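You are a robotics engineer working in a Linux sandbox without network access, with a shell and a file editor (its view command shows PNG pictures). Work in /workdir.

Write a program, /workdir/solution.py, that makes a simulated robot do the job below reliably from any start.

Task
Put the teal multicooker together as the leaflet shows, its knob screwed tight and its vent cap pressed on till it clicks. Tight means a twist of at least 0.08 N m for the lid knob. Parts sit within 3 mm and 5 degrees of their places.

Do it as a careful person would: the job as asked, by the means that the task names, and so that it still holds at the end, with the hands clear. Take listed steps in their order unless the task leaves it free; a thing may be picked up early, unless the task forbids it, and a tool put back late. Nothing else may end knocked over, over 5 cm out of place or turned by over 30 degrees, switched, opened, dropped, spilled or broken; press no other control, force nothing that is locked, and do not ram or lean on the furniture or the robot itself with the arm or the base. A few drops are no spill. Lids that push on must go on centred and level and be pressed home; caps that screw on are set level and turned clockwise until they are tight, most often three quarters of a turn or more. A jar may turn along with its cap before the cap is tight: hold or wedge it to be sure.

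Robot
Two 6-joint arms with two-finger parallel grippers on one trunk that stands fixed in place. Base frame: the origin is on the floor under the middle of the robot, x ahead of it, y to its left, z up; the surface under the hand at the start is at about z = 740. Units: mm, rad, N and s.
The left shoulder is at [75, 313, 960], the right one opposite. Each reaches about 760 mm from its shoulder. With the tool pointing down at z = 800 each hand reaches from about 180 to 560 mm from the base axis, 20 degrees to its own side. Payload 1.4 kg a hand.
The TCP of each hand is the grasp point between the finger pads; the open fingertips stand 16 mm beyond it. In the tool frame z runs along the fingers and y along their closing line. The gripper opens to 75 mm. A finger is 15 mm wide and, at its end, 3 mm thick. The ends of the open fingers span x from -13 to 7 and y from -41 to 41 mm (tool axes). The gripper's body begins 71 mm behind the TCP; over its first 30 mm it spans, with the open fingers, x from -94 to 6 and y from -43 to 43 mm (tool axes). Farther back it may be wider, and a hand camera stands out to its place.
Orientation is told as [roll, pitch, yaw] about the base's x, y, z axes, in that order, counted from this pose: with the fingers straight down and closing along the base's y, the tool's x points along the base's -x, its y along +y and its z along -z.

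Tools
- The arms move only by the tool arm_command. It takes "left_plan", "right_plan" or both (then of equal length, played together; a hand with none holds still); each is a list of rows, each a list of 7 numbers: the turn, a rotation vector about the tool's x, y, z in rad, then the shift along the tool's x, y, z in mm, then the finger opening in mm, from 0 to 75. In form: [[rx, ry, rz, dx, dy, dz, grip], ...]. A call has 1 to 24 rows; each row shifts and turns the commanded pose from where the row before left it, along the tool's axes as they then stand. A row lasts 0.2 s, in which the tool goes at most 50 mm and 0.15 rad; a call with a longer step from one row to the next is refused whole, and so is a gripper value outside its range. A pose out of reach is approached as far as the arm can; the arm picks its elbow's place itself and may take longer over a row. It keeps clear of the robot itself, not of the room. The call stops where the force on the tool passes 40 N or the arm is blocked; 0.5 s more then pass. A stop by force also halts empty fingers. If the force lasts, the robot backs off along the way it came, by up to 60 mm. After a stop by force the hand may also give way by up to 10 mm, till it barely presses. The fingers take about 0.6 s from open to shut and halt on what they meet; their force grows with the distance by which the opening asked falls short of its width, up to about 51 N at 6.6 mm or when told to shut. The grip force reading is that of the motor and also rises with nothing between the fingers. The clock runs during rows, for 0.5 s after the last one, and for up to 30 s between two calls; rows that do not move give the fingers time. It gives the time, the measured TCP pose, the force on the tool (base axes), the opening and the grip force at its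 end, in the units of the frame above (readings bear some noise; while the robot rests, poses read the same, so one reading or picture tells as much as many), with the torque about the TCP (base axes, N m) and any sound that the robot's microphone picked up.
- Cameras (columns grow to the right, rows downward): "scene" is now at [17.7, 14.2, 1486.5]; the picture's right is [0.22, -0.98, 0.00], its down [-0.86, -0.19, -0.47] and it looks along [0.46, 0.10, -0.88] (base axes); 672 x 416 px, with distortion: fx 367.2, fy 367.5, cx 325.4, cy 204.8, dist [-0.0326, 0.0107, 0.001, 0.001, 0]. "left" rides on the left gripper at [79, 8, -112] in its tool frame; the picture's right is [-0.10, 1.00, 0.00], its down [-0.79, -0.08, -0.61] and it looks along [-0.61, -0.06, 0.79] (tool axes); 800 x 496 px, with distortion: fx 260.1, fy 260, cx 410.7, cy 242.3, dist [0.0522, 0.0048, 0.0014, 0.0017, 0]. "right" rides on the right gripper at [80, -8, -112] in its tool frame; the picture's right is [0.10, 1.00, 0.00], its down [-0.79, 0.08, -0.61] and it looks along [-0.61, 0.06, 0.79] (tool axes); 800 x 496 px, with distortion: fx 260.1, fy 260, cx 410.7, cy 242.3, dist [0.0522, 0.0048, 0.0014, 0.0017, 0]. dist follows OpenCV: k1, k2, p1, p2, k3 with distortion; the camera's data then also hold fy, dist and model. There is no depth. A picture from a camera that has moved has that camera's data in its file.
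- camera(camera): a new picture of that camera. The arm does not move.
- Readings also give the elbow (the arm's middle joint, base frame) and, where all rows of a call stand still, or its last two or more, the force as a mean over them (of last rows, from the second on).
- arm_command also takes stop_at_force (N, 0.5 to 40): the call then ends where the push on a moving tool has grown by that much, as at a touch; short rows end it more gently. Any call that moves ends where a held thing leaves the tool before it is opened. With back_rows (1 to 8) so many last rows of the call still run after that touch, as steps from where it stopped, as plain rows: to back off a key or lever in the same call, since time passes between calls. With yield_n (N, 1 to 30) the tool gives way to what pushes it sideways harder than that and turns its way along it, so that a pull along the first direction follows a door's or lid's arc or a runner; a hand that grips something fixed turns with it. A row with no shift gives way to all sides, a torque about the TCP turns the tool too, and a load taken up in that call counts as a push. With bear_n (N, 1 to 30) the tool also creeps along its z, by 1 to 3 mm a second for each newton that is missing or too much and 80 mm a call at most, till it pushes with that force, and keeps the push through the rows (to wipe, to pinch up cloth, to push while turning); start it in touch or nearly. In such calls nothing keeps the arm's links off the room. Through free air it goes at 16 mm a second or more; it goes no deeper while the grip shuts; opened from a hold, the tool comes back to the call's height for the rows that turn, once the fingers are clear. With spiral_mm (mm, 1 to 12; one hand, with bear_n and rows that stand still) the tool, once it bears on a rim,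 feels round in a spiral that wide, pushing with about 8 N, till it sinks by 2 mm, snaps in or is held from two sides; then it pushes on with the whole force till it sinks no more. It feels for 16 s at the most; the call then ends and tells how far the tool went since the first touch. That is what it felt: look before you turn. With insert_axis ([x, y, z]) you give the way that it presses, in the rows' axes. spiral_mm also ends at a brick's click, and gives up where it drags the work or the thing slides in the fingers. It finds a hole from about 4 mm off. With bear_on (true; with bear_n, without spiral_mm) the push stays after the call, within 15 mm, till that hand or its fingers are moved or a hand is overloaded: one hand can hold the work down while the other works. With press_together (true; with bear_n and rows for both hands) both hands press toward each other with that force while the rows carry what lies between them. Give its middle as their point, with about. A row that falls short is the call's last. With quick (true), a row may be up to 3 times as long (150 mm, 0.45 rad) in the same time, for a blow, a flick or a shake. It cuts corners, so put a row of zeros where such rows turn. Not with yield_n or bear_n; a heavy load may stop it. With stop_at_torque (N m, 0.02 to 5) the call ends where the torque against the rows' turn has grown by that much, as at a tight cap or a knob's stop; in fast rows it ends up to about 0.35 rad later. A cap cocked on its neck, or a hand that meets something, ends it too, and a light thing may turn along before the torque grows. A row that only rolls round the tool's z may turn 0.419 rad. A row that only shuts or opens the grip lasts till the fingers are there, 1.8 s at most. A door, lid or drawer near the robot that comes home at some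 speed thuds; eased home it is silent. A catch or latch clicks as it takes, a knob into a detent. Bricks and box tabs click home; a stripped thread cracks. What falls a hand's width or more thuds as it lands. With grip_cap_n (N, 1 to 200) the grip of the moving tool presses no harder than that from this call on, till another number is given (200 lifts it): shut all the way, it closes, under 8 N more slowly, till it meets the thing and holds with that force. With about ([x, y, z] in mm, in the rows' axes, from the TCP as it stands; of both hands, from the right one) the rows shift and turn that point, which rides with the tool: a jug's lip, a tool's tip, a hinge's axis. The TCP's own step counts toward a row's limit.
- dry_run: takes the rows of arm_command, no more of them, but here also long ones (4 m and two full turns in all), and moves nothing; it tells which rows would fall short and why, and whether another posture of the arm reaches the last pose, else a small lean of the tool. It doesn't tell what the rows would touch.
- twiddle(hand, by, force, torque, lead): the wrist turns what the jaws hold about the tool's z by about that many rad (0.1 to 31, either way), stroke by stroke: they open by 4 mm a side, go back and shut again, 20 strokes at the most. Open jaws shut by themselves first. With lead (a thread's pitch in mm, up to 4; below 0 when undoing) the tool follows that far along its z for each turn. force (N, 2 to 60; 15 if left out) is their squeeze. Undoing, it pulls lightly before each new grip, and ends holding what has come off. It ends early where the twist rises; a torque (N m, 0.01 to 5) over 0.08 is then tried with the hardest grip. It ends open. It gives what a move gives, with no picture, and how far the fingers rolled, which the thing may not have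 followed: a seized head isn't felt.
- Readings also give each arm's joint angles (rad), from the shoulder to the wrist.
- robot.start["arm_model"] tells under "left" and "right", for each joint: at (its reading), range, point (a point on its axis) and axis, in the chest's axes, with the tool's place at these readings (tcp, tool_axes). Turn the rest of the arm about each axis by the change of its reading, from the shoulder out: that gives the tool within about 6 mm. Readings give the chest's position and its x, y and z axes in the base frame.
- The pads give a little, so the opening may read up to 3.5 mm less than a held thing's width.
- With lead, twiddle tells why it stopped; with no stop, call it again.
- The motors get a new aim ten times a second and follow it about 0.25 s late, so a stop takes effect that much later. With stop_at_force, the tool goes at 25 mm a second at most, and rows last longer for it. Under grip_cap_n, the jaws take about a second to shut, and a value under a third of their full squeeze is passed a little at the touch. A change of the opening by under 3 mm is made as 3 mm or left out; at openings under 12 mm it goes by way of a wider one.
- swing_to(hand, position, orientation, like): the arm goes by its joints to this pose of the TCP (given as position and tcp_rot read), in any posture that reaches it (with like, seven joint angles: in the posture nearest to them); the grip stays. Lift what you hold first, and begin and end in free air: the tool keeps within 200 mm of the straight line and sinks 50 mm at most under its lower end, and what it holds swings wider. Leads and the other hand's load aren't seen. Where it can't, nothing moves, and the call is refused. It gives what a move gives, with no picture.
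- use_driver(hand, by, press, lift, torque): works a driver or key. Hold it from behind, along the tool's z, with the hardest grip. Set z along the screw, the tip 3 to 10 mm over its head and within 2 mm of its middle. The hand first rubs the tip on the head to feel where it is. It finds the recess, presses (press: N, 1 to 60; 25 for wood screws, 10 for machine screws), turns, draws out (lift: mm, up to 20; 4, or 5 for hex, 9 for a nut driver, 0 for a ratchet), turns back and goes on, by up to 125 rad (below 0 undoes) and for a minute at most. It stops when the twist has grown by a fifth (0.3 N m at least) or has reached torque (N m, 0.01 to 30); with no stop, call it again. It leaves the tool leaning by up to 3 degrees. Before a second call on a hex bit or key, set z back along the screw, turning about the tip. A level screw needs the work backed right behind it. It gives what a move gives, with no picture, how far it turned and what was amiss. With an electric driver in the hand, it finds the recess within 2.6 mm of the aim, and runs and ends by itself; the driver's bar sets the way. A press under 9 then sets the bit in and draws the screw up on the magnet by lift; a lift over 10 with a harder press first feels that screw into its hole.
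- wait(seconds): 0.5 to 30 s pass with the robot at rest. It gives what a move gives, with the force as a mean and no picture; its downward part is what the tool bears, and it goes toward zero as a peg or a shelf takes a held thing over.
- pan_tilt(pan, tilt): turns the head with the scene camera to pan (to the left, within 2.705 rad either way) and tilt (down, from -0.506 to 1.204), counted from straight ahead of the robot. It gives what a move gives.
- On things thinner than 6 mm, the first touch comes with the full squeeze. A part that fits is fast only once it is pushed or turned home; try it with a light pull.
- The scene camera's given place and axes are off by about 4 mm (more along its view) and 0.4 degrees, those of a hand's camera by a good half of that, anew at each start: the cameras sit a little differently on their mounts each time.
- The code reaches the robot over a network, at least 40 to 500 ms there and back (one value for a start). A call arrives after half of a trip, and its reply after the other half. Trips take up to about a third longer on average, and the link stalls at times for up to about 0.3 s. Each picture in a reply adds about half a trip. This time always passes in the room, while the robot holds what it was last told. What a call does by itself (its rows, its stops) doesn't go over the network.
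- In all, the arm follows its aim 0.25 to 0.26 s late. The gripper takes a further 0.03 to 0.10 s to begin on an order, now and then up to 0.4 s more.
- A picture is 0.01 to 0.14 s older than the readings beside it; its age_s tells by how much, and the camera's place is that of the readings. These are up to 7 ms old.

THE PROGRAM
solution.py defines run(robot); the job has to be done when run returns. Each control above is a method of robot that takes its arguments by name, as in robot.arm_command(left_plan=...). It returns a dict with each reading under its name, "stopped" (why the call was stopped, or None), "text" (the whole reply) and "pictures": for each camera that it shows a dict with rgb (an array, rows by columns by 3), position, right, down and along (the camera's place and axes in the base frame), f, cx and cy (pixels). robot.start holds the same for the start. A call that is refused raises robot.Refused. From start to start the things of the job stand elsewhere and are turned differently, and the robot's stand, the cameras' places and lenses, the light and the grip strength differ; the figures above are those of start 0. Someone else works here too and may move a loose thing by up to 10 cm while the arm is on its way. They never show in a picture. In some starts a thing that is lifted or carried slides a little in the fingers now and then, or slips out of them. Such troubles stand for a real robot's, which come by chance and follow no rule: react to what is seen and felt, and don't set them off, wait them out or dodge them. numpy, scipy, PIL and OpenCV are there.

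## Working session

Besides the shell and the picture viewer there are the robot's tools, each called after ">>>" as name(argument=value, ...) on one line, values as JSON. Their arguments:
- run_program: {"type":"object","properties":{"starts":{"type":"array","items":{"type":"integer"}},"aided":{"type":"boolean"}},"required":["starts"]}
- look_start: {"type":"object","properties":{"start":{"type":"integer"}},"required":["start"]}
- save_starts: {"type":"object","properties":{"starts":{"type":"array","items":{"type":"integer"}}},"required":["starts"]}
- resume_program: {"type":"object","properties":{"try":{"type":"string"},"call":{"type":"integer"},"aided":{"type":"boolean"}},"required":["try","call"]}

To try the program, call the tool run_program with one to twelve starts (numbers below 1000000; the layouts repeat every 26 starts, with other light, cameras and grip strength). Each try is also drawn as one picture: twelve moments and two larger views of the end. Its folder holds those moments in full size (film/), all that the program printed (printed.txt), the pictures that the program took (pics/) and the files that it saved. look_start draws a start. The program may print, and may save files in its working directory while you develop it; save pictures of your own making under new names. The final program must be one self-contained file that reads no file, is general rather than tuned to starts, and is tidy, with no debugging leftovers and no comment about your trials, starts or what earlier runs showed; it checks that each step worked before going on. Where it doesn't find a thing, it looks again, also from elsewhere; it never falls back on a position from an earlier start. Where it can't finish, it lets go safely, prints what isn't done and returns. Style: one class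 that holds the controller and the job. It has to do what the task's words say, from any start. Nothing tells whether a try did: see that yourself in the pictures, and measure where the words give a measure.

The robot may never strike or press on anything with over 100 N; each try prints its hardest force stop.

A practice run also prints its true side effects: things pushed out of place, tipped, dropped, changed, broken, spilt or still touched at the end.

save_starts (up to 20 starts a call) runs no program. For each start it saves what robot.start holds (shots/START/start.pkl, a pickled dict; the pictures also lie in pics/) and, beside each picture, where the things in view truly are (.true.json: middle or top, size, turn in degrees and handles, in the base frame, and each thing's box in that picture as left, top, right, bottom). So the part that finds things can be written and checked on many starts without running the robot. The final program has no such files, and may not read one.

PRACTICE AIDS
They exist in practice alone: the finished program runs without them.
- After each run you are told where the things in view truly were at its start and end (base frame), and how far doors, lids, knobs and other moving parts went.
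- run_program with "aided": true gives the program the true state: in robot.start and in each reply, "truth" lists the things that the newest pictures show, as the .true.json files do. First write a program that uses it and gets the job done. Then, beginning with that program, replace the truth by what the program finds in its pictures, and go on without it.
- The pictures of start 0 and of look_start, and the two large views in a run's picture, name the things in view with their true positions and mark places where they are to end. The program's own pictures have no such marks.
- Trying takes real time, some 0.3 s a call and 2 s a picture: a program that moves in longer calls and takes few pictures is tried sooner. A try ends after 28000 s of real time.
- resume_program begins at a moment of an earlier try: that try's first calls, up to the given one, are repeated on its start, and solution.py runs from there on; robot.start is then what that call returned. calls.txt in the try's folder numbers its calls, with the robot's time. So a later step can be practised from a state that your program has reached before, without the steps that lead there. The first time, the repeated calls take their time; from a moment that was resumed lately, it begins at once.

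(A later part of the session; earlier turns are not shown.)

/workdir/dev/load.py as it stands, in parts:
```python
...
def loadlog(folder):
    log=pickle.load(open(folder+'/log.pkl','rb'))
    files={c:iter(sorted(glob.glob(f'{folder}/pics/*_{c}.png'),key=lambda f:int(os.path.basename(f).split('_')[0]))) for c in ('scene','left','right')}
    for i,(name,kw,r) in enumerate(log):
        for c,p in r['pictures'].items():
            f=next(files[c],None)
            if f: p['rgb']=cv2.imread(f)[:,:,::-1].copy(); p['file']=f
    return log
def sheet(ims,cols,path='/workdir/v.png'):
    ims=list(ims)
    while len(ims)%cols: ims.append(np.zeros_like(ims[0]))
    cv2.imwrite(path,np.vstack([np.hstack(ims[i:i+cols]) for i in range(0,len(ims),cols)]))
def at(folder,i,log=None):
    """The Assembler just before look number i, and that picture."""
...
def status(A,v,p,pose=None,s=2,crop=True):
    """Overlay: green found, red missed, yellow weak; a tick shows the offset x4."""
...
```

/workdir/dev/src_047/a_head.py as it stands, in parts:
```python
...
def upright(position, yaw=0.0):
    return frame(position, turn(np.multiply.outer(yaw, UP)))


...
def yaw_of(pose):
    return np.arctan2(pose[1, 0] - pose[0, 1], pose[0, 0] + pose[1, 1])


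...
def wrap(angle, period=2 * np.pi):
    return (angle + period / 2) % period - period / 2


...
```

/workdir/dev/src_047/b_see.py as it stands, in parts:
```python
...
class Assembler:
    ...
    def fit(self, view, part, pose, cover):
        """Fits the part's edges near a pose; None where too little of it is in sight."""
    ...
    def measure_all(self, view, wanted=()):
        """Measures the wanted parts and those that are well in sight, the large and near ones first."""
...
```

>>> run_program(starts=[306,312,313,314,315,316,317,318,319,320,321,322], aided=true)

```text
start 306: the program ran to its end; ended at 843 s after 517 calls; force stops 0; side effects: none; picture: runs/047_start306/film.png
truly, at the start (base frame, mm): mini multicooker middle [458.0, 129.0, 792.0], turned -165.0 degrees; inner pot middle [303.0, 395.0, 782.0], turned 166.0 degrees; steam rack middle [525.0, -85.0, 765.0], turned -81.0 degrees; steamer basket middle [540.0, 355.0, 763.0], turned -90.0 degrees; steel lid middle [367.0, -125.0, 763.0], turned 97.0 degrees; drip cup middle [423.0, 401.0, 766.0], turned 45.0 degrees; rice paddle middle [436.0, 307.0, 807.0], turned -8.0 degrees; vent cap middle [506.0, -243.0, 749.0], turned 67.0 degrees; lid knob middle [347.0, -273.0, 755.0], turned -12.0 degrees
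truly, at the end (base frame, mm): mini multicooker middle [343.0, 148.0, 792.0], turned 105.0 degrees; inner pot middle [341.0, 147.0, 822.0], turned 71.0 degrees; steamer basket middle [341.0, 148.0, 870.0], turned -122.0 degrees; steel lid middle [340.0, 149.0, 909.0], turned 105.0 degrees; drip cup middle [368.0, 48.0, 801.0], turned 15.0 degrees; rice paddle middle [315.0, 248.0, 842.0], turned -76.0 degrees; vent cap middle [329.0, 190.0, 913.0], turned 124.0 degrees; lid knob middle [340.0, 149.0, 935.0], turned 2.0 degrees
The multicooker is together.

start 312: the program ran to its end; ended at 829 s after 546 calls; force stops 0; side effects: none; picture: runs/047_start312/film.png
truly, at the start (base frame, mm): mini multicooker middle [416.0, 121.0, 792.0], turned -3.0 degrees; inner pot middle [370.0, 354.0, 782.0], turned -100.0 degrees; steam rack middle [579.0, -87.0, 765.0], turned -85.0 degrees; steamer basket middle [560.0, 358.0, 763.0], turned -98.0 degrees; steel lid middle [369.0, -224.0, 763.0], turned 4.0 degrees; drip cup middle [535.0, 501.0, 766.0], turned -135.0 degrees; rice paddle middle [420.0, 481.0, 807.0], turned -163.0 degrees; vent cap middle [545.0, -249.0, 749.0], turned 138.0 degrees; lid knob middle [391.0, -70.0, 755.0], turned 120.0 degrees
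truly, at the end (base frame, mm): mini multicooker middle [434.0, 106.0, 792.0], turned -75.0 degrees; inner pot middle [435.0, 106.0, 822.0], turned 180.0 degrees; steamer basket middle [436.0, 107.0, 870.0], turned -151.0 degrees; steel lid middle [437.0, 108.0, 909.0], turned -75.0 degrees; drip cup middle [409.0, 207.0, 801.0], turned 106.0 degrees; rice paddle middle [463.0, 8.0, 842.0], turned 105.0 degrees; vent cap middle [448.0, 66.0, 913.0], turned -177.0 degrees; lid knob middle [437.0, 108.0, 935.0], turned 138.0 degrees
Setback: the cooker isn't where it was.
The multicooker is together.

start 313: the program ran to its end; ended at 1440 s after 689 calls; force stops 0; side effects: none; picture: runs/047_start313/film.png
truly, at the start (base frame, mm): mini multicooker middle [500.0, 148.0, 792.0], turned 4.0 degrees; inner pot middle [425.0, 359.0, 782.0], turned -77.0 degrees; steam rack middle [635.0, -114.0, 765.0], turned -106.0 degrees; steamer basket middle [619.0, 361.0, 763.0], turned -35.0 degrees; steel lid middle [461.0, -156.0, 763.0], turned -16.0 degrees; drip cup middle [375.0, 493.0, 766.0], turned -80.0 degrees; rice paddle middle [443.0, 542.0, 807.0], turned 55.0 degrees; vent cap middle [680.0, 1.0, 749.0], turned 158.0 degrees; lid knob middle [514.0, -349.0, 755.0], turned -16.0 degrees
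truly, at the end (base frame, mm): mini multicooker middle [417.0, 165.0, 792.0], turned 105.0 degrees; inner pot middle [414.0, 164.0, 822.0], turned -127.0 degrees; steamer basket middle [414.0, 164.0, 870.0], turned -81.0 degrees; steel lid middle [414.0, 165.0, 909.0], turned 105.0 degrees; drip cup middle [441.0, 63.0, 801.0], turned -75.0 degrees; rice paddle middle [389.0, 265.0, 842.0], turned 105.0 degrees; vent cap middle [402.0, 207.0, 913.0], turned 166.0 degrees; lid knob middle [414.0, 165.0, 935.0], turned 42.0 degrees
Setback: the left arm was stopped on its way.
Setback: the cap didn't go in.
The multicooker is together.

start 314: the program ran to its end; ended at 910 s after 519 calls; force stops 0; side effects: none; picture: runs/047_start314/film.png
truly, at the start (base frame, mm): mini multicooker middle [387.0, 113.0, 792.0], turned 103.0 degrees; inner pot middle [364.0, 380.0, 782.0], turned -87.0 degrees; steam rack middle [581.0, 27.0, 765.0], turned -179.0 degrees; steamer basket middle [573.0, 352.0, 763.0], turned -89.0 degrees; steel lid middle [354.0, -171.0, 763.0], turned -17.0 degrees; drip cup middle [504.0, 500.0, 766.0], turned -60.0 degrees; rice paddle middle [363.0, 546.0, 807.0], turned 37.0 degrees; vent cap middle [508.0, -81.0, 749.0], turned 34.0 degrees; lid knob middle [549.0, -196.0, 755.0], turned -1.0 degrees
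truly, at the end (base frame, mm): mini multicooker middle [387.0, 113.0, 792.0], turned 103.0 degrees; inner pot middle [386.0, 113.0, 822.0], turned -170.0 degrees; steamer basket middle [385.0, 114.0, 870.0], turned -125.0 degrees; steel lid middle [384.0, 114.0, 909.0], turned 104.0 degrees; drip cup middle [409.0, 11.0, 801.0], turned -76.0 degrees; rice paddle middle [362.0, 214.0, 842.0], turned 103.0 degrees; vent cap middle [374.0, 156.0, 913.0], turned 61.0 degrees; lid knob middle [384.0, 114.0, 935.0], turned 28.0 degrees
Setback: the knob isn't where it was.
The multicooker is together.

start 315: the program ran to its end; ended at 905 s after 580 calls; force stops 0; side effects: none; picture: runs/047_start315/film.png
truly, at the start (base frame, mm): mini multicooker middle [525.0, 34.0, 792.0], turned -7.0 degrees; inner pot middle [431.0, 326.0, 782.0], turned 97.0 degrees; steam rack middle [618.0, -186.0, 765.0], turned -41.0 degrees; steamer basket middle [614.0, 289.0, 763.0], turned -124.0 degrees; steel lid middle [441.0, -186.0, 763.0], turned 176.0 degrees; drip cup middle [376.0, 202.0, 766.0], turned 64.0 degrees; rice paddle middle [471.0, 470.0, 807.0], turned 150.0 degrees; vent cap middle [579.0, -347.0, 749.0], turned 103.0 degrees; lid knob middle [523.0, -334.0, 755.0], turned -32.0 degrees
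truly, at the end (base frame, mm): mini multicooker middle [417.0, 54.0, 792.0], turned 74.0 degrees; inner pot middle [414.0, 54.0, 822.0], turned 29.0 degrees; steamer basket middle [413.0, 54.0, 870.0], turned 171.0 degrees; steel lid middle [412.0, 55.0, 909.0], turned 74.0 degrees; drip cup middle [386.0, -44.0, 801.0], turned 74.0 degrees; rice paddle middle [443.0, 155.0, 842.0], turned 73.0 degrees; vent cap middle [424.0, 96.0, 913.0], turned 133.0 degrees; lid knob middle [412.0, 55.0, 935.0], turned 13.0 degrees
Setback: the paddle isn't where it was.
The multicooker is together.

start 316: the program ran to its end; ended at 890 s after 546 calls; force stops 0; side effects: none; picture: runs/047_start316/film.png
truly, at the start (base frame, mm): mini multicooker middle [474.0, 136.0, 792.0], turned -10.0 degrees; inner pot middle [377.0, 372.0, 782.0], turned 8.0 degrees; steam rack middle [565.0, -176.0, 765.0], turned 76.0 degrees; steamer basket middle [559.0, 350.0, 763.0], turned -81.0 degrees; steel lid middle [371.0, -120.0, 763.0], turned 97.0 degrees; drip cup middle [438.0, 559.0, 766.0], turned 102.0 degrees; rice paddle middle [522.0, 559.0, 807.0], turned -94.0 degrees; vent cap middle [446.0, -258.0, 749.0], turned 84.0 degrees; lid knob middle [511.0, -332.0, 755.0], turned 2.0 degrees; rice cooker plug middle [574.0, 770.0, 963.0], turned 90.0 degrees
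truly, at the end (base frame, mm): mini multicooker middle [398.0, 126.0, 792.0], turned -61.0 degrees; inner pot middle [400.0, 127.0, 822.0], turned -21.0 degrees; steamer basket middle [401.0, 126.0, 870.0], turned -141.0 degrees; steel lid middle [401.0, 127.0, 909.0], turned -61.0 degrees; drip cup middle [350.0, 218.0, 801.0], turned 28.0 degrees; rice paddle middle [452.0, 36.0, 842.0], turned -61.0 degrees; vent cap middle [422.0, 89.0, 913.0], turned 128.0 degrees; lid knob middle [401.0, 127.0, 935.0], turned 62.0 degrees
The multicooker is together.

start 317: the program ran to its end; ended at 861 s after 539 calls; force stops 0; side effects: none; picture: runs/047_start317/film.png
truly, at the start (base frame, mm): mini multicooker middle [441.0, -10.0, 792.0], turned 174.0 degrees; inner pot middle [324.0, 348.0, 782.0], turned -74.0 degrees; steam rack middle [532.0, -295.0, 765.0], turned -105.0 degrees; steamer basket middle [520.0, 247.0, 763.0], turned -103.0 degrees; steel lid middle [346.0, -301.0, 763.0], turned -42.0 degrees; drip cup middle [396.0, 189.0, 766.0], turned 121.0 degrees; rice paddle middle [498.0, 371.0, 807.0], turned 46.0 degrees; vent cap middle [554.0, -431.0, 749.0], turned -113.0 degrees; lid knob middle [444.0, -441.0, 755.0], turned 52.0 degrees; rice cooker cord middle [604.0, 638.0, 922.0]
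truly, at the end (base frame, mm): mini multicooker middle [338.0, 43.0, 792.0], turned 105.0 degrees; inner pot middle [335.0, 42.0, 822.0], turned 166.0 degrees; steamer basket middle [335.0, 43.0, 870.0], turned -150.0 degrees; steel lid middle [335.0, 44.0, 909.0], turned 105.0 degrees; drip cup middle [361.0, -58.0, 801.0], turned -165.0 degrees; rice paddle middle [309.0, 143.0, 842.0], turned 105.0 degrees; vent cap middle [324.0, 86.0, 913.0], turned -53.0 degrees; lid knob middle [335.0, 44.0, 935.0], turned 111.0 degrees
Setback: the lid isn't where it was.
The multicooker is together.

start 318: the program ran to its end; ended at 987 s after 498 calls; force stops 0; side effects: none; picture: runs/047_start318/film.png
truly, at the start (base frame, mm): mini multicooker middle [396.0, 50.0, 792.0], turned -58.0 degrees; inner pot middle [310.0, 351.0, 782.0], turned -176.0 degrees; steam rack middle [538.0, -189.0, 765.0], turned -101.0 degrees; steamer basket middle [557.0, 305.0, 763.0], turned 92.0 degrees; steel lid middle [410.0, -375.0, 763.0], turned -128.0 degrees; drip cup middle [428.0, 472.0, 766.0], turned -67.0 degrees; rice paddle middle [613.0, 99.0, 807.0], turned 126.0 degrees; vent cap middle [432.0, -159.0, 749.0], turned 140.0 degrees; lid knob middle [590.0, -329.0, 755.0], turned 128.0 degrees; rice cooker cord middle [604.0, 688.0, 922.0]; leaflet middle [736.0, -220.0, 873.0], turned 90.0 degrees
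truly, at the end (base frame, mm): mini multicooker middle [395.0, 49.0, 792.0], turned -59.0 degrees; inner pot middle [396.0, 50.0, 822.0], turned 75.0 degrees; steamer basket middle [397.0, 51.0, 870.0], turned 21.0 degrees; steel lid middle [398.0, 51.0, 909.0], turned -59.0 degrees; drip cup middle [344.0, 139.0, 801.0], turned -149.0 degrees; rice paddle middle [451.0, -38.0, 842.0], turned 121.0 degrees; vent cap middle [420.0, 14.0, 913.0], turned 173.0 degrees; lid knob middle [398.0, 51.0, 935.0], turned 174.0 degrees
The multicooker is together.

start 319: the program ran to its end; ended at 836 s after 511 calls; force stops 0; side effects: none; picture: runs/047_start319/film.png
truly, at the start (base frame, mm): mini multicooker middle [464.0, 65.0, 792.0], turned 5.0 degrees; inner pot middle [362.0, 343.0, 782.0], turned 99.0 degrees; steam rack middle [541.0, -244.0, 765.0], turned -86.0 degrees; steamer basket middle [538.0, 285.0, 763.0], turned -96.0 degrees; steel lid middle [351.0, -169.0, 763.0], turned 27.0 degrees; drip cup middle [579.0, 417.0, 766.0], turned 154.0 degrees; rice paddle middle [494.0, 432.0, 807.0], turned -149.0 degrees; vent cap middle [379.0, -333.0, 749.0], turned -29.0 degrees; lid knob middle [482.0, -101.0, 755.0], turned -20.0 degrees; rice cooker cord middle [604.0, 688.0, 922.0]
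truly, at the end (base frame, mm): mini multicooker middle [348.0, 105.0, 792.0], turned -91.0 degrees; inner pot middle [349.0, 105.0, 822.0], turned 84.0 degrees; steamer basket middle [350.0, 105.0, 870.0], turned -110.0 degrees; steel lid middle [350.0, 106.0, 909.0], turned -91.0 degrees; drip cup middle [352.0, 208.0, 801.0], turned 0.0 degrees; rice paddle middle [349.0, 1.0, 842.0], turned -90.0 degrees; vent cap middle [349.0, 63.0, 913.0], turned 46.0 degrees; lid knob middle [350.0, 106.0, 935.0], turned 11.0 degrees
The multicooker is together.

start 320: the program ran to its end; ended at 804 s after 526 calls; force stops 0; side effects: none; picture: runs/047_start320/film.png
truly, at the start (base frame, mm): mini multicooker middle [510.0, 109.0, 792.0], turned -92.0 degrees; inner pot middle [405.0, 363.0, 782.0], turned 143.0 degrees; steam rack middle [592.0, -112.0, 765.0], turned 69.0 degrees; steamer basket middle [579.0, 339.0, 763.0], turned -90.0 degrees; steel lid middle [381.0, -158.0, 763.0], turned -94.0 degrees; drip cup middle [504.0, 507.0, 766.0], turned 40.0 degrees; rice paddle middle [396.0, 548.0, 807.0], turned 48.0 degrees; vent cap middle [459.0, -292.0, 749.0], turned 135.0 degrees; lid knob middle [618.0, -243.0, 755.0], turned 91.0 degrees
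truly, at the end (base frame, mm): mini multicooker middle [364.0, 99.0, 792.0], turned -75.0 degrees; inner pot middle [366.0, 99.0, 822.0], turned 113.0 degrees; steamer basket middle [367.0, 100.0, 870.0], turned -154.0 degrees; steel lid middle [368.0, 100.0, 909.0], turned -76.0 degrees; drip cup middle [341.0, 200.0, 801.0], turned -75.0 degrees; rice paddle middle [394.0, 0.0, 842.0], turned -75.0 degrees; vent cap middle [378.0, 59.0, 913.0], turned -165.0 degrees; lid knob middle [368.0, 100.0, 935.0], turned 136.0 degrees
The multicooker is together.

start 321: the program ran to its end; ended at 855 s after 529 calls; force stops 0; side effects: none; picture: runs/047_start321/film.png
truly, at the start (base frame, mm): mini multicooker middle [427.0, 110.0, 792.0], turned -99.0 degrees; inner pot middle [443.0, 365.0, 782.0], turned -94.0 degrees; steam rack middle [486.0, -323.0, 765.0], turned 107.0 degrees; steamer basket middle [335.0, 524.0, 763.0], turned 180.0 degrees; steel lid middle [472.0, -165.0, 763.0], turned 92.0 degrees; drip cup middle [560.0, 445.0, 766.0], turned 137.0 degrees; rice paddle middle [449.0, 470.0, 807.0], turned 104.0 degrees; vent cap middle [598.0, -236.0, 749.0], turned 147.0 degrees; lid knob middle [295.0, -275.0, 755.0], turned 25.0 degrees
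truly, at the end (base frame, mm): mini multicooker middle [427.0, 110.0, 792.0], turned -99.0 degrees; inner pot middle [428.0, 109.0, 822.0], turned -174.0 degrees; steamer basket middle [428.0, 109.0, 870.0], turned 63.0 degrees; steel lid middle [428.0, 109.0, 909.0], turned -99.0 degrees; drip cup middle [446.0, 212.0, 801.0], turned -9.0 degrees; rice paddle middle [414.0, 7.0, 842.0], turned 82.0 degrees; vent cap middle [422.0, 66.0, 913.0], turned -163.0 degrees; lid knob middle [428.0, 109.0, 935.0], turned 77.0 degrees
The multicooker is together.

start 322: the program ran to its end; ended at 880 s after 602 calls; force stops 0; side effects: none; picture: runs/047_start322/film.png
truly, at the start (base frame, mm): mini multicooker middle [569.0, 119.0, 792.0], turned -85.0 degrees; inner pot middle [366.0, 197.0, 782.0], turned -123.0 degrees; steam rack middle [594.0, -101.0, 765.0], turned -83.0 degrees; steamer basket middle [531.0, 399.0, 763.0], turned -71.0 degrees; steel lid middle [386.0, -114.0, 763.0], turned -97.0 degrees; drip cup middle [680.0, 503.0, 766.0], turned 133.0 degrees; rice paddle middle [419.0, 526.0, 807.0], turned -137.0 degrees; vent cap middle [516.0, -198.0, 749.0], turned 86.0 degrees; lid knob middle [479.0, -252.0, 755.0], turned 64.0 degrees
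truly, at the end (base frame, mm): mini multicooker middle [468.0, 70.0, 792.0], turned -90.0 degrees; inner pot middle [469.0, 71.0, 822.0], turned -107.0 degrees; steamer basket middle [470.0, 70.0, 870.0], turned -136.0 degrees; steel lid middle [469.0, 70.0, 909.0], turned -91.0 degrees; drip cup middle [471.0, 174.0, 801.0], turned 0.0 degrees; rice paddle middle [470.0, -34.0, 842.0], turned 90.0 degrees; vent cap middle [468.0, 27.0, 913.0], turned 101.0 degrees; lid knob middle [469.0, 70.0, 935.0], turned 94.0 degrees
Setback: the paddle isn't where it was.
The multicooker is together.
```

```bash
cd /workdir; grep -n "play=" src/a_head.py; grep -h END runs/047_start*/trace.txt | sed -E 's/ +/ /g' | cut -c1-200; grep -E "RECOVER|TAKE|TEXT|STAND|FORGET|INSERT" runs/047_start313/trace.txt | sed -E 's/ +/ /g' | cut -c1-220 | head -50
```

```text
517 END pot[0.5 +0] rac[1.6 +1] bas[0.8 +0] lid[1.7 +0 y+0] cap[1.1 +0] kno[1.7 +0] cup[1.2 +0 y+0] pad[1.3 +0 y-1]
546 END pot[1.6 +0] rac[1.5 +1] bas[0.5 +0] lid[1.5 +0 y+0] cap[1.1 +0] kno[1.5 +0] cup[0.5 +0 y+1] pad[1.8 +0 y+0]
689 END pot[0.7 +0] rac[2.8 +1] bas[0.7 +0] lid[0.9 +0 y+0] cap[1.8 +0] kno[0.9 +0] cup[1.0 +0 y+0] pad[1.3 +0 y+0]
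519 END pot[1.5 +0] rac[1.6 +1] bas[1.6 +0] lid[1.7 +0 y+0] cap[1.8 +0] kno[1.7 +0] cup[1.0 +0 y+0] pad[0.9 +0 y+0]
580 END pot[0.9 +0] rac[1.7 +1] bas[1.7 +0] lid[2.6 +0 y+0] cap[2.5 +0] kno[2.6 +0] cup[1.3 +0 y+0] pad[0.4 +0 y-1]
546 END pot[0.3 +0] rac[1.4 +1] bas[1.5 +0] lid[0.8 +0 y+0] cap[1.1 +0] kno[0.8 +0] cup[0.3 +0 y+0] pad[1.4 +0 y+0]
539 END pot[0.7 +0] rac[2.9 +1] bas[0.9 +0] lid[1.7 +0 y+0] cap[2.1 +0] kno[1.7 +0] cup[1.5 +0 y+0] pad[0.4 +0 y+0]
498 END pot[1.2 +0] rac[1.1 +1] bas[0.7 +0] lid[1.1 +0 y+0] cap[0.9 +0] kno[1.1 +0] cup[0.6 +0 y+0] pad[0.9 +0 y+0]
511 END pot[1.5 +0] rac[2.7 +1] bas[0.5 +0] lid[1.2 +0 y+0] cap[1.4 +0] kno[1.2 +0] cup[1.0 +0 y+0] pad[0.3 +0 y+1]
526 END pot[0.8 +0] rac[1.5 +1] bas[0.7 +0] lid[1.6 +0 y+0] cap[1.1 +0] kno[1.6 +0] cup[1.5 +0 y+0] pad[1.0 +0 y+0]
529 END pot[1.6 +0] rac[1.6 +1] bas[1.6 +0] lid[1.6 +0 y+0] cap[1.3 +0] kno[1.6 +0] cup[0.4 +0 y+0] pad[0.8 +0 y+1]
602 END pot[1.8 +0] rac[2.5 +1] bas[0.5 +0] lid[1.5 +0 y+0] cap[2.5 +0] kno[1.5 +0] cup[0.5 +0 y+0] pad[0.5 +0 y+0]
 4 TAKE cooker left cost 23.2 heading 225 kind 1 tilt 8 spot [415. 170.] yaw 45 t 42
 9 TAKE cooker left cost 23.7 heading 315 kind 0 tilt 16 spot [415. 170.] yaw 45 t 83
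 20 TAKE cooker left cost 23.1 heading 315 kind 0 tilt 16 spot [415. 170.] yaw 45 t 123
 30 TAKE cooker left cost 23.1 heading 315 kind 0 tilt 16 spot [415. 170.] yaw 45 t 161
 39 TAKE cooker left cost 23.1 heading 315 kind 0 tilt 16 spot [415. 170.] yaw 45 t 193
 44 TAKE cooker left cost 23.2 heading 315 kind 0 tilt 16 spot [415. 170.] yaw 45 t 223
 52 TAKE cooker left cost 23.2 heading 315 kind 0 tilt 16 spot [415. 170.] yaw 45 t 245
 67 STAND cooker
 69 RECOVER Setback: the left arm was stopped on its way.
 73 FORGET pot
 73 STAND cooker
 88 TAKE pot left cost 1.8 heading 0 kind 0 tilt 8 spot None yaw 210 t 302
102 INSERT pot
125 TAKE rack right cost 4.8 heading 30 kind 0 tilt 40 spot None yaw 285 t 310
139 INSERT rack
165 TAKE basket left cost 1.7 heading 45 kind 1 tilt 24 spot None yaw 210 t 315
183 INSERT basket
204 TAKE lid left cost 3.3 heading 300 kind 0 tilt 40 spot None yaw 0 t 323
211 TAKE lid right cost 3.7 heading 330 kind 0 tilt 40 spot None yaw 0 t 323
223 INSERT lid
246 TAKE cap right cost 6.4 heading 30 kind 0 tilt 51 spot None yaw 270 t 330
260 INSERT cap
322 STAND cap
334 RECOVER Setback: the cap didn't go in.
337 TAKE cap left cost 1.8 heading 315 kind 0 tilt 16 spot None yaw 270 t 338
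350 INSERT cap
369 TAKE cap left cost 1.7 heading 285 kind 0 tilt 8 spot None yaw 0 t 343
385 TEXT None ['heard: snap']
392 TAKE knob right cost 3.1 heading 0 kind 0 tilt 40 spot None yaw 315 t 346
406 INSERT knob
426 TAKE knob left cost 3.6 heading 0 kind 0 tilt 16 spot None yaw -165 t 349
440 TAKE knob left cost 3.6 heading 165 kind 0 tilt 16 spot None yaw -165 t 351
456 TAKE knob left cost 3.6 heading 330 kind 0 tilt 16 spot None yaw -165 t 354
470 TAKE knob left cost 3.6 heading 135 kind 0 tilt 16 spot None yaw -165 t 356
485 TAKE knob left cost 3.6 heading 300 kind 0 tilt 16 spot None yaw -165 t 358
500 TAKE knob left cost 3.6 heading 105 kind 0 tilt 16 spot None yaw -165 t 360
515 TAKE knob left cost 3.7 heading 270 kind 0 tilt 16 spot None yaw -165 t 363
531 TAKE knob left cost 3.7 heading 75 kind 0 tilt 16 spot None yaw -165 t 365
545 TAKE knob left cost 3.7 heading 240 kind 0 tilt 16 spot None yaw -165 t 367
561 TAKE lid left cost 15.2 heading 255 kind 0 tilt 16 spot None yaw 30 t 369
581 TAKE cup left cost 10.4 heading 0 kind 0 tilt 32 spot [420. -35.] yaw 315 t 372
595 STAND cup
609 TAKE cup right cost 2.5 heading 90 kind 0 tilt 40 spot None yaw 270 t 376
623 INSERT cup
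643 TAKE paddle left cost 4.4 heading 90 kind 0 tilt 0 spot None yaw 180 t 380
648 TAKE paddle left cost 4.3 heading 90 kind 0 tilt 8 spot None yaw 180 t 381
663 INSERT paddle
```

```bash
cd /workdir; grep -n "play" src/a_head.py; grep -n "play" src/*.py | cut -c1-170; awk '$1>=4 && $1<=87' runs/047_start313/trace.txt | grep -v FOUND | sed -E 's/ +/ /g' | cut -c1-260
```

```text
src/b_see.py:28:            proud=0.0, play=1.7, enough=0.5 if name == "pot" else 0.55,
src/f_job.py:309:        near = norm((carry(part.pose, points) - carry(self.parts["cooker"].pose, points))[:, :2]).max() < part.play
src/f_job.py:310:        part.play = part.play if near else min(part.play + 0.25, 2.8)
src/f_job.py:403:        self.parts["lid"].play = max(self.parts["lid"].play, 2.5)
 4 look scene 
 4 TABLE {'front': np.float64(310.0), 'right': np.float64(-412.5), 'left': np.float64(612.5)}
 4 FRONT scene 9 yaw -177 4.0
 4 TAKE cooker left cost 23.2 heading 225 kind 1 tilt 8 spot [415. 170.] yaw 45 t 42
 5 travel left [ 20.8 51.9 149.7 105.5 148. 103.9] bias [-1. 3.4 -2.6 0.9 1.5 1.9]
 6 FRONT left 2 yaw 2 4.0
 6 look left coo0.73 pot0.75 bas0.58 cup0.90 | cooker [501.6 151.7 740. ] ERR [1.7 1.1 2.4] ttilt 0 dyaw -2
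 9 FRONT scene 6 yaw 2 4.0
 9 look scene coo0.85 pot0.98 lid0.95 pad0.76 bas0.84 rac0.98 cup0.99 kno1.00 cap0.89 
 9 TAKE cooker left cost 23.7 heading 315 kind 0 tilt 16 spot [415. 170.] yaw 45 t 83
 10 travel left [ 45.1 58.6 141.2 89.5 173.6 -21.8] bias [-1.9 2.6 5.1 -5.6 6.1 -3.6]
 11 FRONT left 10 yaw 3 4.0
 11 look left coo0.77 lid0.91 rac0.90 | cooker [503. 154.9 740. ] ERR [3.2 4.3 2.4] ttilt 0 dyaw -1
 12 slide l miss [ 0.5 -1.3 2.6] bias [-2 7 3 -3 4 -4] push 0.0 
 13 slide l miss [ 0.1 0.5 -0.8] bias [-1 9 -2 3 4 -4] push 0.0 
 14 FRONT left 0 yaw 3 4.0
 14 look left coo0.74 lid0.87 rac0.94 | cooker [503.4 154.6 740. ] ERR [3.6 4.1 2.4] ttilt 0 dyaw -1
 15 slide l miss [-1.9 0.2 -1.9] bias [-2 7 -2 0 3 -5] push 0.0 
 16 slide l miss [ 0.2 -0.3 -1.6] bias [-2 5 -3 3 1 -5] push 0.0 
 17 FRONT left 7 yaw -177 4.0
 17 look left coo0.61 lid0.73 rac0.98 | cooker [503.5 154.6 740. ] ERR [3.3 9.2 2.4] ttilt 0 dyaw 179
 20 FRONT scene 16 yaw 3 4.0
 20 look scene coo0.78 pot0.98 lid0.93 pad0.76 bas0.86 rac0.98 cup0.99 kno1.00 cap0.89 
 20 TAKE cooker left cost 23.1 heading 315 kind 0 tilt 16 spot [415. 170.] yaw 45 t 123
 21 travel left [ 44.2 60.1 138.5 90. 173.6 -22.5] bias [ 7.1 4.5 -3.8 3.4 0.2 2.6]
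 22 FRONT left 21 yaw 3 4.0
 22 look left coo0.77 lid0.93 rac0.95 | cooker [503. 154.5 740. ] ERR [3.2 3.9 2.4] ttilt 0 dyaw -1
 23 slide l miss [ 1.5 -1.3 2.4] bias [5 5 1 2 4 2] push 0.0 
 24 slide l miss [ 0.1 -0.4 -0.4] bias [ 3 5 -1 4 7 1] push 0.0 
 25 FRONT left 10 yaw 3 4.0
 25 look left coo0.75 lid0.87 rac0.94 | cooker [503. 154.4 740. ] ERR [3.2 3.8 2.4] ttilt 0 dyaw -1
 26 slide l miss [ 0.1 -1.4 0.9] bias [ 2 2 7 -3 8 0] push 0.0 
 27 FRONT left 1 yaw -177 4.0
 27 look left coo0.62 lid0.75 rac0.98 | cooker [503. 154.5 740. ] ERR [2.9 9.1 2.4] ttilt 0 dyaw 179
 30 FRONT scene 18 yaw 3 4.0
 30 look scene coo0.79 pot0.98 lid0.94 pad0.76 bas0.86 rac0.98 cup0.99 kno1.00 cap0.89 
 30 TAKE cooker left cost 23.1 heading 315 kind 0 tilt 16 spot [415. 170.] yaw 45 t 161
 31 travel left [ 44.4 60.3 138.3 90.3 173.6 -22.4] bias [ 4.7 5.2 -2.8 0.2 1.4 0.9]
 32 FRONT left 14 yaw 3 4.0
 32 look left coo0.78 lid0.92 rac0.95 | cooker [502.7 154.4 740. ] ERR [2.8 3.8 2.4] ttilt 0 dyaw -1
 33 slide l miss [ 1.2 -0.7 1.1] bias [ 4 4 2 -2 3 -1] push 0.0 
 34 FRONT left 1 yaw 3 4.0
 34 look left coo0.74 lid0.89 rac0.95 | cooker [502.7 154.4 740. ] ERR [2.8 3.8 2.4] ttilt 0 dyaw -1
 35 slide l miss [ 1.4 -0.9 1.7] bias [ 3 4 6 -3 5 -2] push 0.0 
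 36 FRONT left 13 yaw -177 4.0
 36 look left coo0.62 lid0.75 rac0.98 | cooker [502.7 154.5 740. ] ERR [2.5 9.1 2.4] ttilt 0 dyaw 179
 39 FRONT scene 7 yaw 3 4.0
 39 look scene coo0.78 pot0.97 lid0.92 pad0.77 bas0.86 rac0.98 cup0.99 kno1.00 cap0.89 
 39 TAKE cooker left cost 23.1 heading 315 kind 0 tilt 16 spot [415. 170.] yaw 45 t 193
 40 travel left [ 44.5 60.3 138.3 90.3 173.6 -22.5] bias [ 5.5 0.6 -3.7 4.2 -0.2 2.5]
 41 FRONT left 3 yaw -177 4.0
 41 look left coo0.77 lid0.93 rac0.92 | cooker [502.3 154.4 740. ] ERR [2.2 9. 2.4] ttilt 0 dyaw 179
 44 FRONT scene 14 yaw 3 4.0
 44 look scene coo0.78 pot0.97 lid0.92 bas0.86 pad0.76 rac0.98 cup0.99 kno1.00 cap0.89 
 44 TAKE cooker left cost 23.2 heading 315 kind 0 tilt 16 spot [415. 170.] yaw 45 t 223
 45 travel left [ 44.5 60.3 138.2 90.5 173.7 -22.8] bias [ 7.5 7.7 -11.6 10.3 -0.3 2.9]
 46 FRONT left 7 yaw 3 4.0
 46 look left coo0.78 lid0.93 rac0.95 | cooker [502.1 154.3 740. ] ERR [2.2 3.7 2.4] ttilt 0 dyaw -1
 47 slide l miss [ 0.1 -1.8 2.6] bias [ 4 4 2 -2 5 -1] push 0.0 
 48 slide l miss [-0.3 -1.1 -2. ] bias [ 1 0 3 -2 7 -2] push 0.0 
 49 FRONT left 4 yaw -177 4.0
 49 look left coo0.74 lid0.89 rac0.94 | cooker [502. 154.5 740. ] ERR [1.9 9.1 2.4] ttilt 0 dyaw 179
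 52 FRONT scene 14 yaw 3 4.0
 52 look scene coo0.78 pot0.97 lid0.91 bas0.86 pad0.76 rac0.98 cup0.99 kno1.00 cap0.94 
 52 TAKE cooker left cost 23.2 heading 315 kind 0 tilt 16 spot [415. 170.] yaw 45 t 245
 53 travel left [ 44.3 60.2 138.3 90.5 173.7 -22.9] bias [ 5.1 2. 0.7 -1.1 2.3 -0.3]
 54 FRONT left 20 yaw 3 4.0
 54 look left coo0.79 lid0.92 rac0.95 | cooker [501.9 154.3 740. ] ERR [2. 3.7 2.4] ttilt 0 dyaw -1
 55 slide l miss [ 0.1 -0.6 1.6] bias [ 3 6 -3 3 6 -2] push 0.0 
 56 FRONT left 9 yaw 3 4.0
 56 look left coo0.75 lid0.88 rac0.94 | cooker [501.9 154.2 740. ] ERR [2. 3.6 2.4] ttilt 0 dyaw -1
 57 slide l miss [ 1.2 -1.2 1.4] bias [ 2 6 1 2 7 -1] push 0.0 
 58 slide l miss [ 0.5 0.7 -0.6] bias [2 6 0 3 9 1] push 0.0 
 59 FRONT left 10 yaw 3 4.0
 59 look left coo0.62 lid0.73 rac0.98 | cooker [501.8 154.5 740. ] ERR [2. 3.9 2.4] ttilt 0 dyaw -1
 60 slide l miss [-2.5 -1.3 -2.9] bias [ 1 4 -4 6 4 3] push 0.0 
 61 slide l miss [-1. -0.6 -1. ] bias [ 1 3 -5 6 0 4] push 0.0 
 62 slide l miss [-1.2 -0.6 -1.2] bias [ 1 1 -4 5 -4 4] push 0.0 
 63 fingers 0 14.1
 64 FRONT left 0 yaw -177 4.0
 64 look left coo0.61 lid0.74 rac0.90 | cooker [502.7 153.9 740.5] inhand [19.8 72.9 90.4] [ -48.3 -0.9 -172.8] ERR [2.2 8.4 2.9] ttilt 0 dyaw 180
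 65 slide l miss [-4. 1.5 -5. ] bias [ 0 -5 -5 2 -3 4] push 9.0 
 66 slide l miss [-3. -0.1 -2.2] bias [ 1 -8 -4 -3 -7 2] push 9.0 
 67 FRONT left 13 yaw -177 3.0
 67 look left coo0.73 lid0.81 rac0.88 | cooker [499. 154.4 759.9] inhand [20.2 73. 90.3] [ -48.5 -1. -173.1] ERR [3.3 9.9 4.3] ttilt 1 dyaw 180
 67 STAND cooker
 69 RECOVER Setback: the left arm was stopped on its way.
 73 look scene pot0.06 lid0.91 bas0.86 pad0.76 rac0.98 cup0.97 kno1.00 cap0.94 
 73 FORGET pot
 73 STAND cooker
 75 travel left [ 37. 75.6 127.7 108.3 139.3 147.5] bias [ 1. 10. -7.3 8.2 -8.5 -4.2]
 76 FRONT left 6 yaw -75 60.0
 76 look left coo0.75 pot0.84 cap0.98 | cooker [412. 164.3 761.1] inhand [21.3 73.3 89.7] [ -49.5 -1.2 -173. ] ERR [-2.8 2.6 3.6] ttilt 2 dyaw -180
 76 SETDOWN cooker [415. 170.]
 77 slide l miss [-3.3 -1.7 0.2] bias [ 2 10 -7 4 -16 -4] push 9.0 
 78 slide l miss [-1.6 -0.3 -1.5] bias [ 2 8 -9 4 -18 -4] push 9.0 
 79 slide l miss [-0.4 -0.8 1.1] bias [ 2 8 -9 4 -18 -4] push 9.0 
 80 slide l miss [-0.5 -1. 3.6] bias [ 2 8 -9 4 -18 -4] push 9.0 
 81 slide l miss [-0. -0.9 7.7] bias [ 2 8 -9 4 -18 -4] push 9.0 
 81 LETGO
 82 slide l miss [ 2. -1. -2.2] bias [ 2 8 -9 4 -18 -4] push -0.0 
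 83 fingers 27.1 27.0
 85 FRONT left 1 yaw -75 105.0
 85 look left coo0.85 pot0.97 bas0.55 cap0.98 | cooker [416.5 169.5 740. ] ERR [-3. 3.8 2.4] ttilt 0 dyaw 180
 87 FRONT scene 15 yaw 105 105.0
 87 look scene coo0.72 pot0.98 lid0.91 bas0.84 pad0.76 rac0.98 cup0.97 kno1.00 cap0.94 
```

View /workdir/runs/047_start313/film.png

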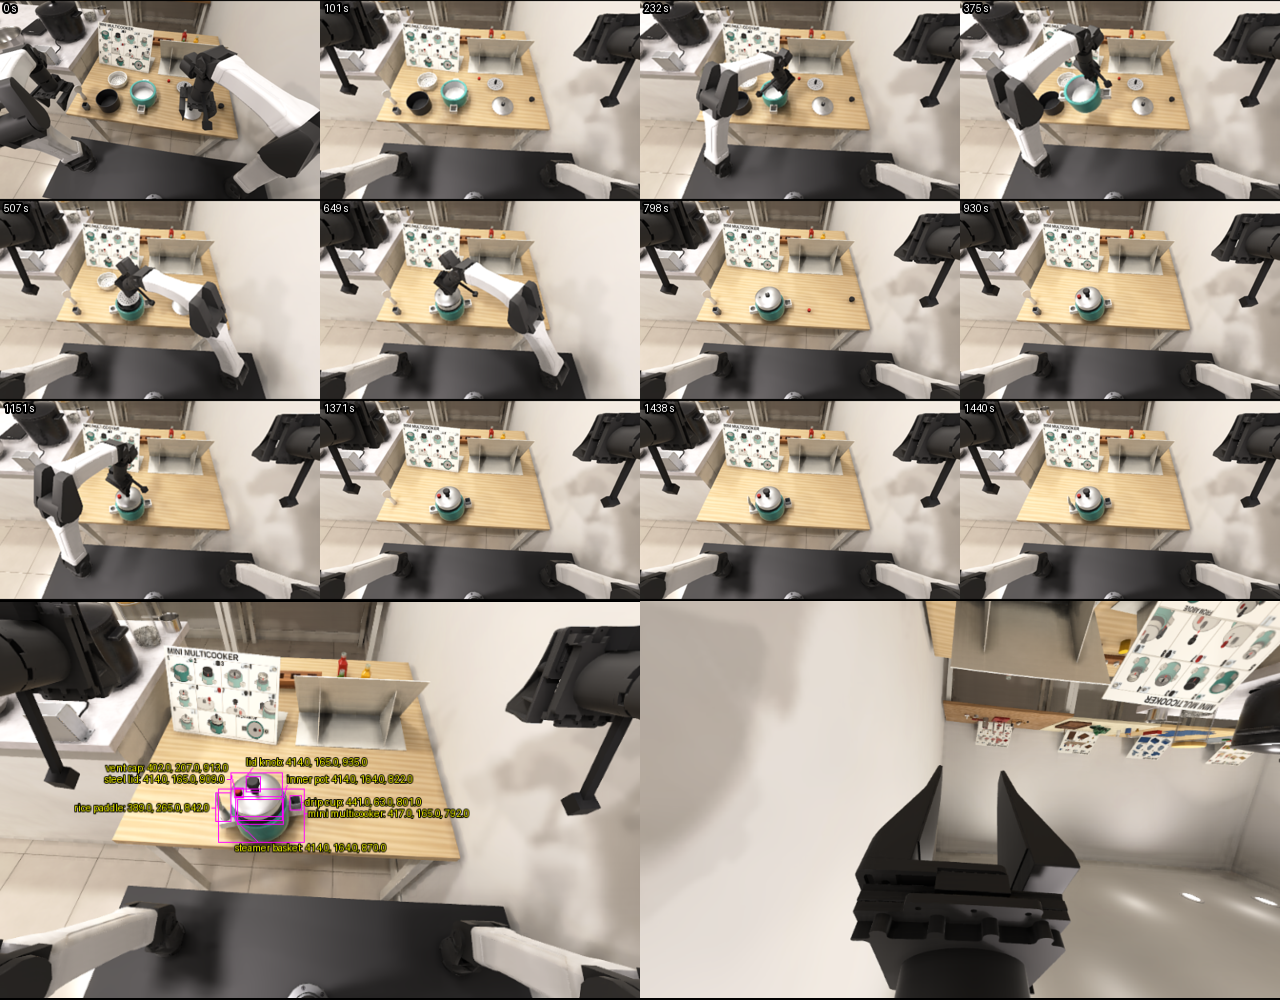

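```bash
cd /workdir; cat > dev/t64.py <<'EOF'
exec(open('/workdir/dev/load.py').read())
F='/workdir/runs/047_start313'; log=loadlog(F); ims=[]
for i in (20,25,27):
    A,v=at(F,i,log); c=A.parts['cooker']; A.measure_all(v,{'cooker'})
    T=c.pose if abs(wrap(yaw_of(c.pose)))<1 else c.pose@upright((0,0,0),np.pi)
    for pose in (T,T@upright((0,0,0),np.pi)):
        f=A.fit(v,c,pose,A.MODEL_NOISE); print(i,'share %.2f sought %.0f support %.1f'%(f.share,f.sought,f.support))
        im=status(A,v,c,f.pose,s=6 if v.arm is None else 1.6,crop=True); ims.append(cv2.resize(im,(720,558)))
sheet(ims,2)
EOF
python3 dev/t64.py; grep -n "def edges_of" -A52 src/b_see.py
```

```text
20 share 0.87 sought 166 support 61.5
20 share 0.76 sought 146 support 38.5
25 share 0.75 sought 245 support 61.2
25 share 0.84 sought 214 support 72.0
27 share 0.62 sought 256 support 31.4
27 share 0.70 sought 204 support 41.3
332:    def edges_of(self, view, part, pose):
333-        """The part's edges that the camera sees at this pose, with the change of colour to expect at each."""
334-        eye = self.eye_of(view)
335-        relative = invert(eye) @ pose
336-        scale = norm(carry(relative, [part.shape.middle])[0]) / view.focal[0]
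337-        points, directions = outline_points(part.shape, invert(relative)[:3, 3], max(3.5 * scale, 1.5))
338-        inside = self.sample(view.open, self.pixels(view, carry(relative, points))) > 0.9
339-        points, directions = points[inside], directions[inside]
340-        rays = carry(pose, points) - eye[:3, 3]
341-        across = np.cross(directions @ pose[:3, :3].T, rays)
342-        across *= (norm(rays) / np.maximum(norm(across), 1e-9) / view.focal[0])[:, None]
343-        bodies = [(other.shape, pose if other is part else self.place_of(other)) for other in self.known_parts()]
344-        if part.pose is None:
345-            bodies += [(part.shape, pose)] + [(rider.shape, pose @ place) for rider, place in part.riders]
346-        fan = np.vstack([rays + step * across for step in (-1.8, -0.3, 0.3, 1.8)])
347-        depth, colour = (a.reshape(4, -1) for a in self.cast(view, fan, bodies))
348-        behind = depth[1:3] - norm(rays)
349-        keep = (behind.max(0) > -1.2) & (behind.min(0) < 0.6 + 2 * scale) & (colour != ROBOT).all(0)
350-        keep &= (colour[0] == colour[1]) & (colour[2] == colour[3])
351-        keep &= (behind.min(0) > -8) | (behind.max(0) > 1e3)
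352-        keep &= (colour[1] != colour[2]) | (behind.max(0) > 4 + 4 * scale)
353-        return self.expect(points[keep], directions[keep], colour[1, keep], colour[2, keep])
354-
355-    def expect(self, points, directions, before, after):
356-        """Dark or strongly coloured stuff gives an edge a known sign; elsewhere brightness may go either way. The
357-        cooker's lining mirrors a dark part, which then hardly shows against it."""
358-        sides = np.array([before, after])
359-        dark = np.isin(sides, (BLACK, SHADE, ROBOT)).any(0) & (before != after)
360-        vivid = np.isin(sides, (TEAL, RED)).any(0) & (before != after)
361-        wooden = (sides == WOOD).any(0)
362-        change = self.opponents(COLOURS[after] - COLOURS[before])
363-        change[:, 0] *= np.where(dark, 1, 0.2)
364-        change *= ((dark | vivid | wooden) / np.maximum(norm(change), 1e-6))[:, None]
365-        faint = (before == after) | dark & (sides == LINING).any(0)
366-        return SimpleNamespace(points=points, directions=directions, change=change,
367-                               either=np.select([dark | vivid, wooden], [0, 0.4], 0.7),
368-                               trust=np.select([faint, dark | vivid | wooden], [0.4, 1.0], 0.7))
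369-
370-    def projected(self, view, edges, relative):
371-        """The edges' pixels, their normals, and how the pixels move with a twist of the part."""
372-        pixels = self.pixels(view, carry(relative, edges.points))
373-        moves = [np.eye(3)[k] for k in range(3)] + [np.cross(np.eye(3)[k], edges.points) for k in range(3)]
374-        slope = np.stack([(self.pixels(view, carry(relative, edges.points + 1e-4 * move)) - pixels) / 1e-4
375-                          for move in moves], -1)
376-        along = np.einsum("nij,nj->ni", slope[..., :3], edges.directions)
377-        return pixels, along[:, ::-1] * [1, -1] / np.maximum(norm(along), 1e-9)[:, None], slope
378-
379-    def evidence(self, view, edges, pixels, normals, level=0):
380-        """How strongly the picture shows each edge at its row of pixels."""
381-        right, down = (self.sample(image, pixels) for image in view.slopes[level])
382-        nx, ny = normals.T[:, :, None, None]
383-        across, along = right * nx + down * ny, right * ny - down * nx
384-        change, either = edges.change[:, None], edges.either[:, None]
```

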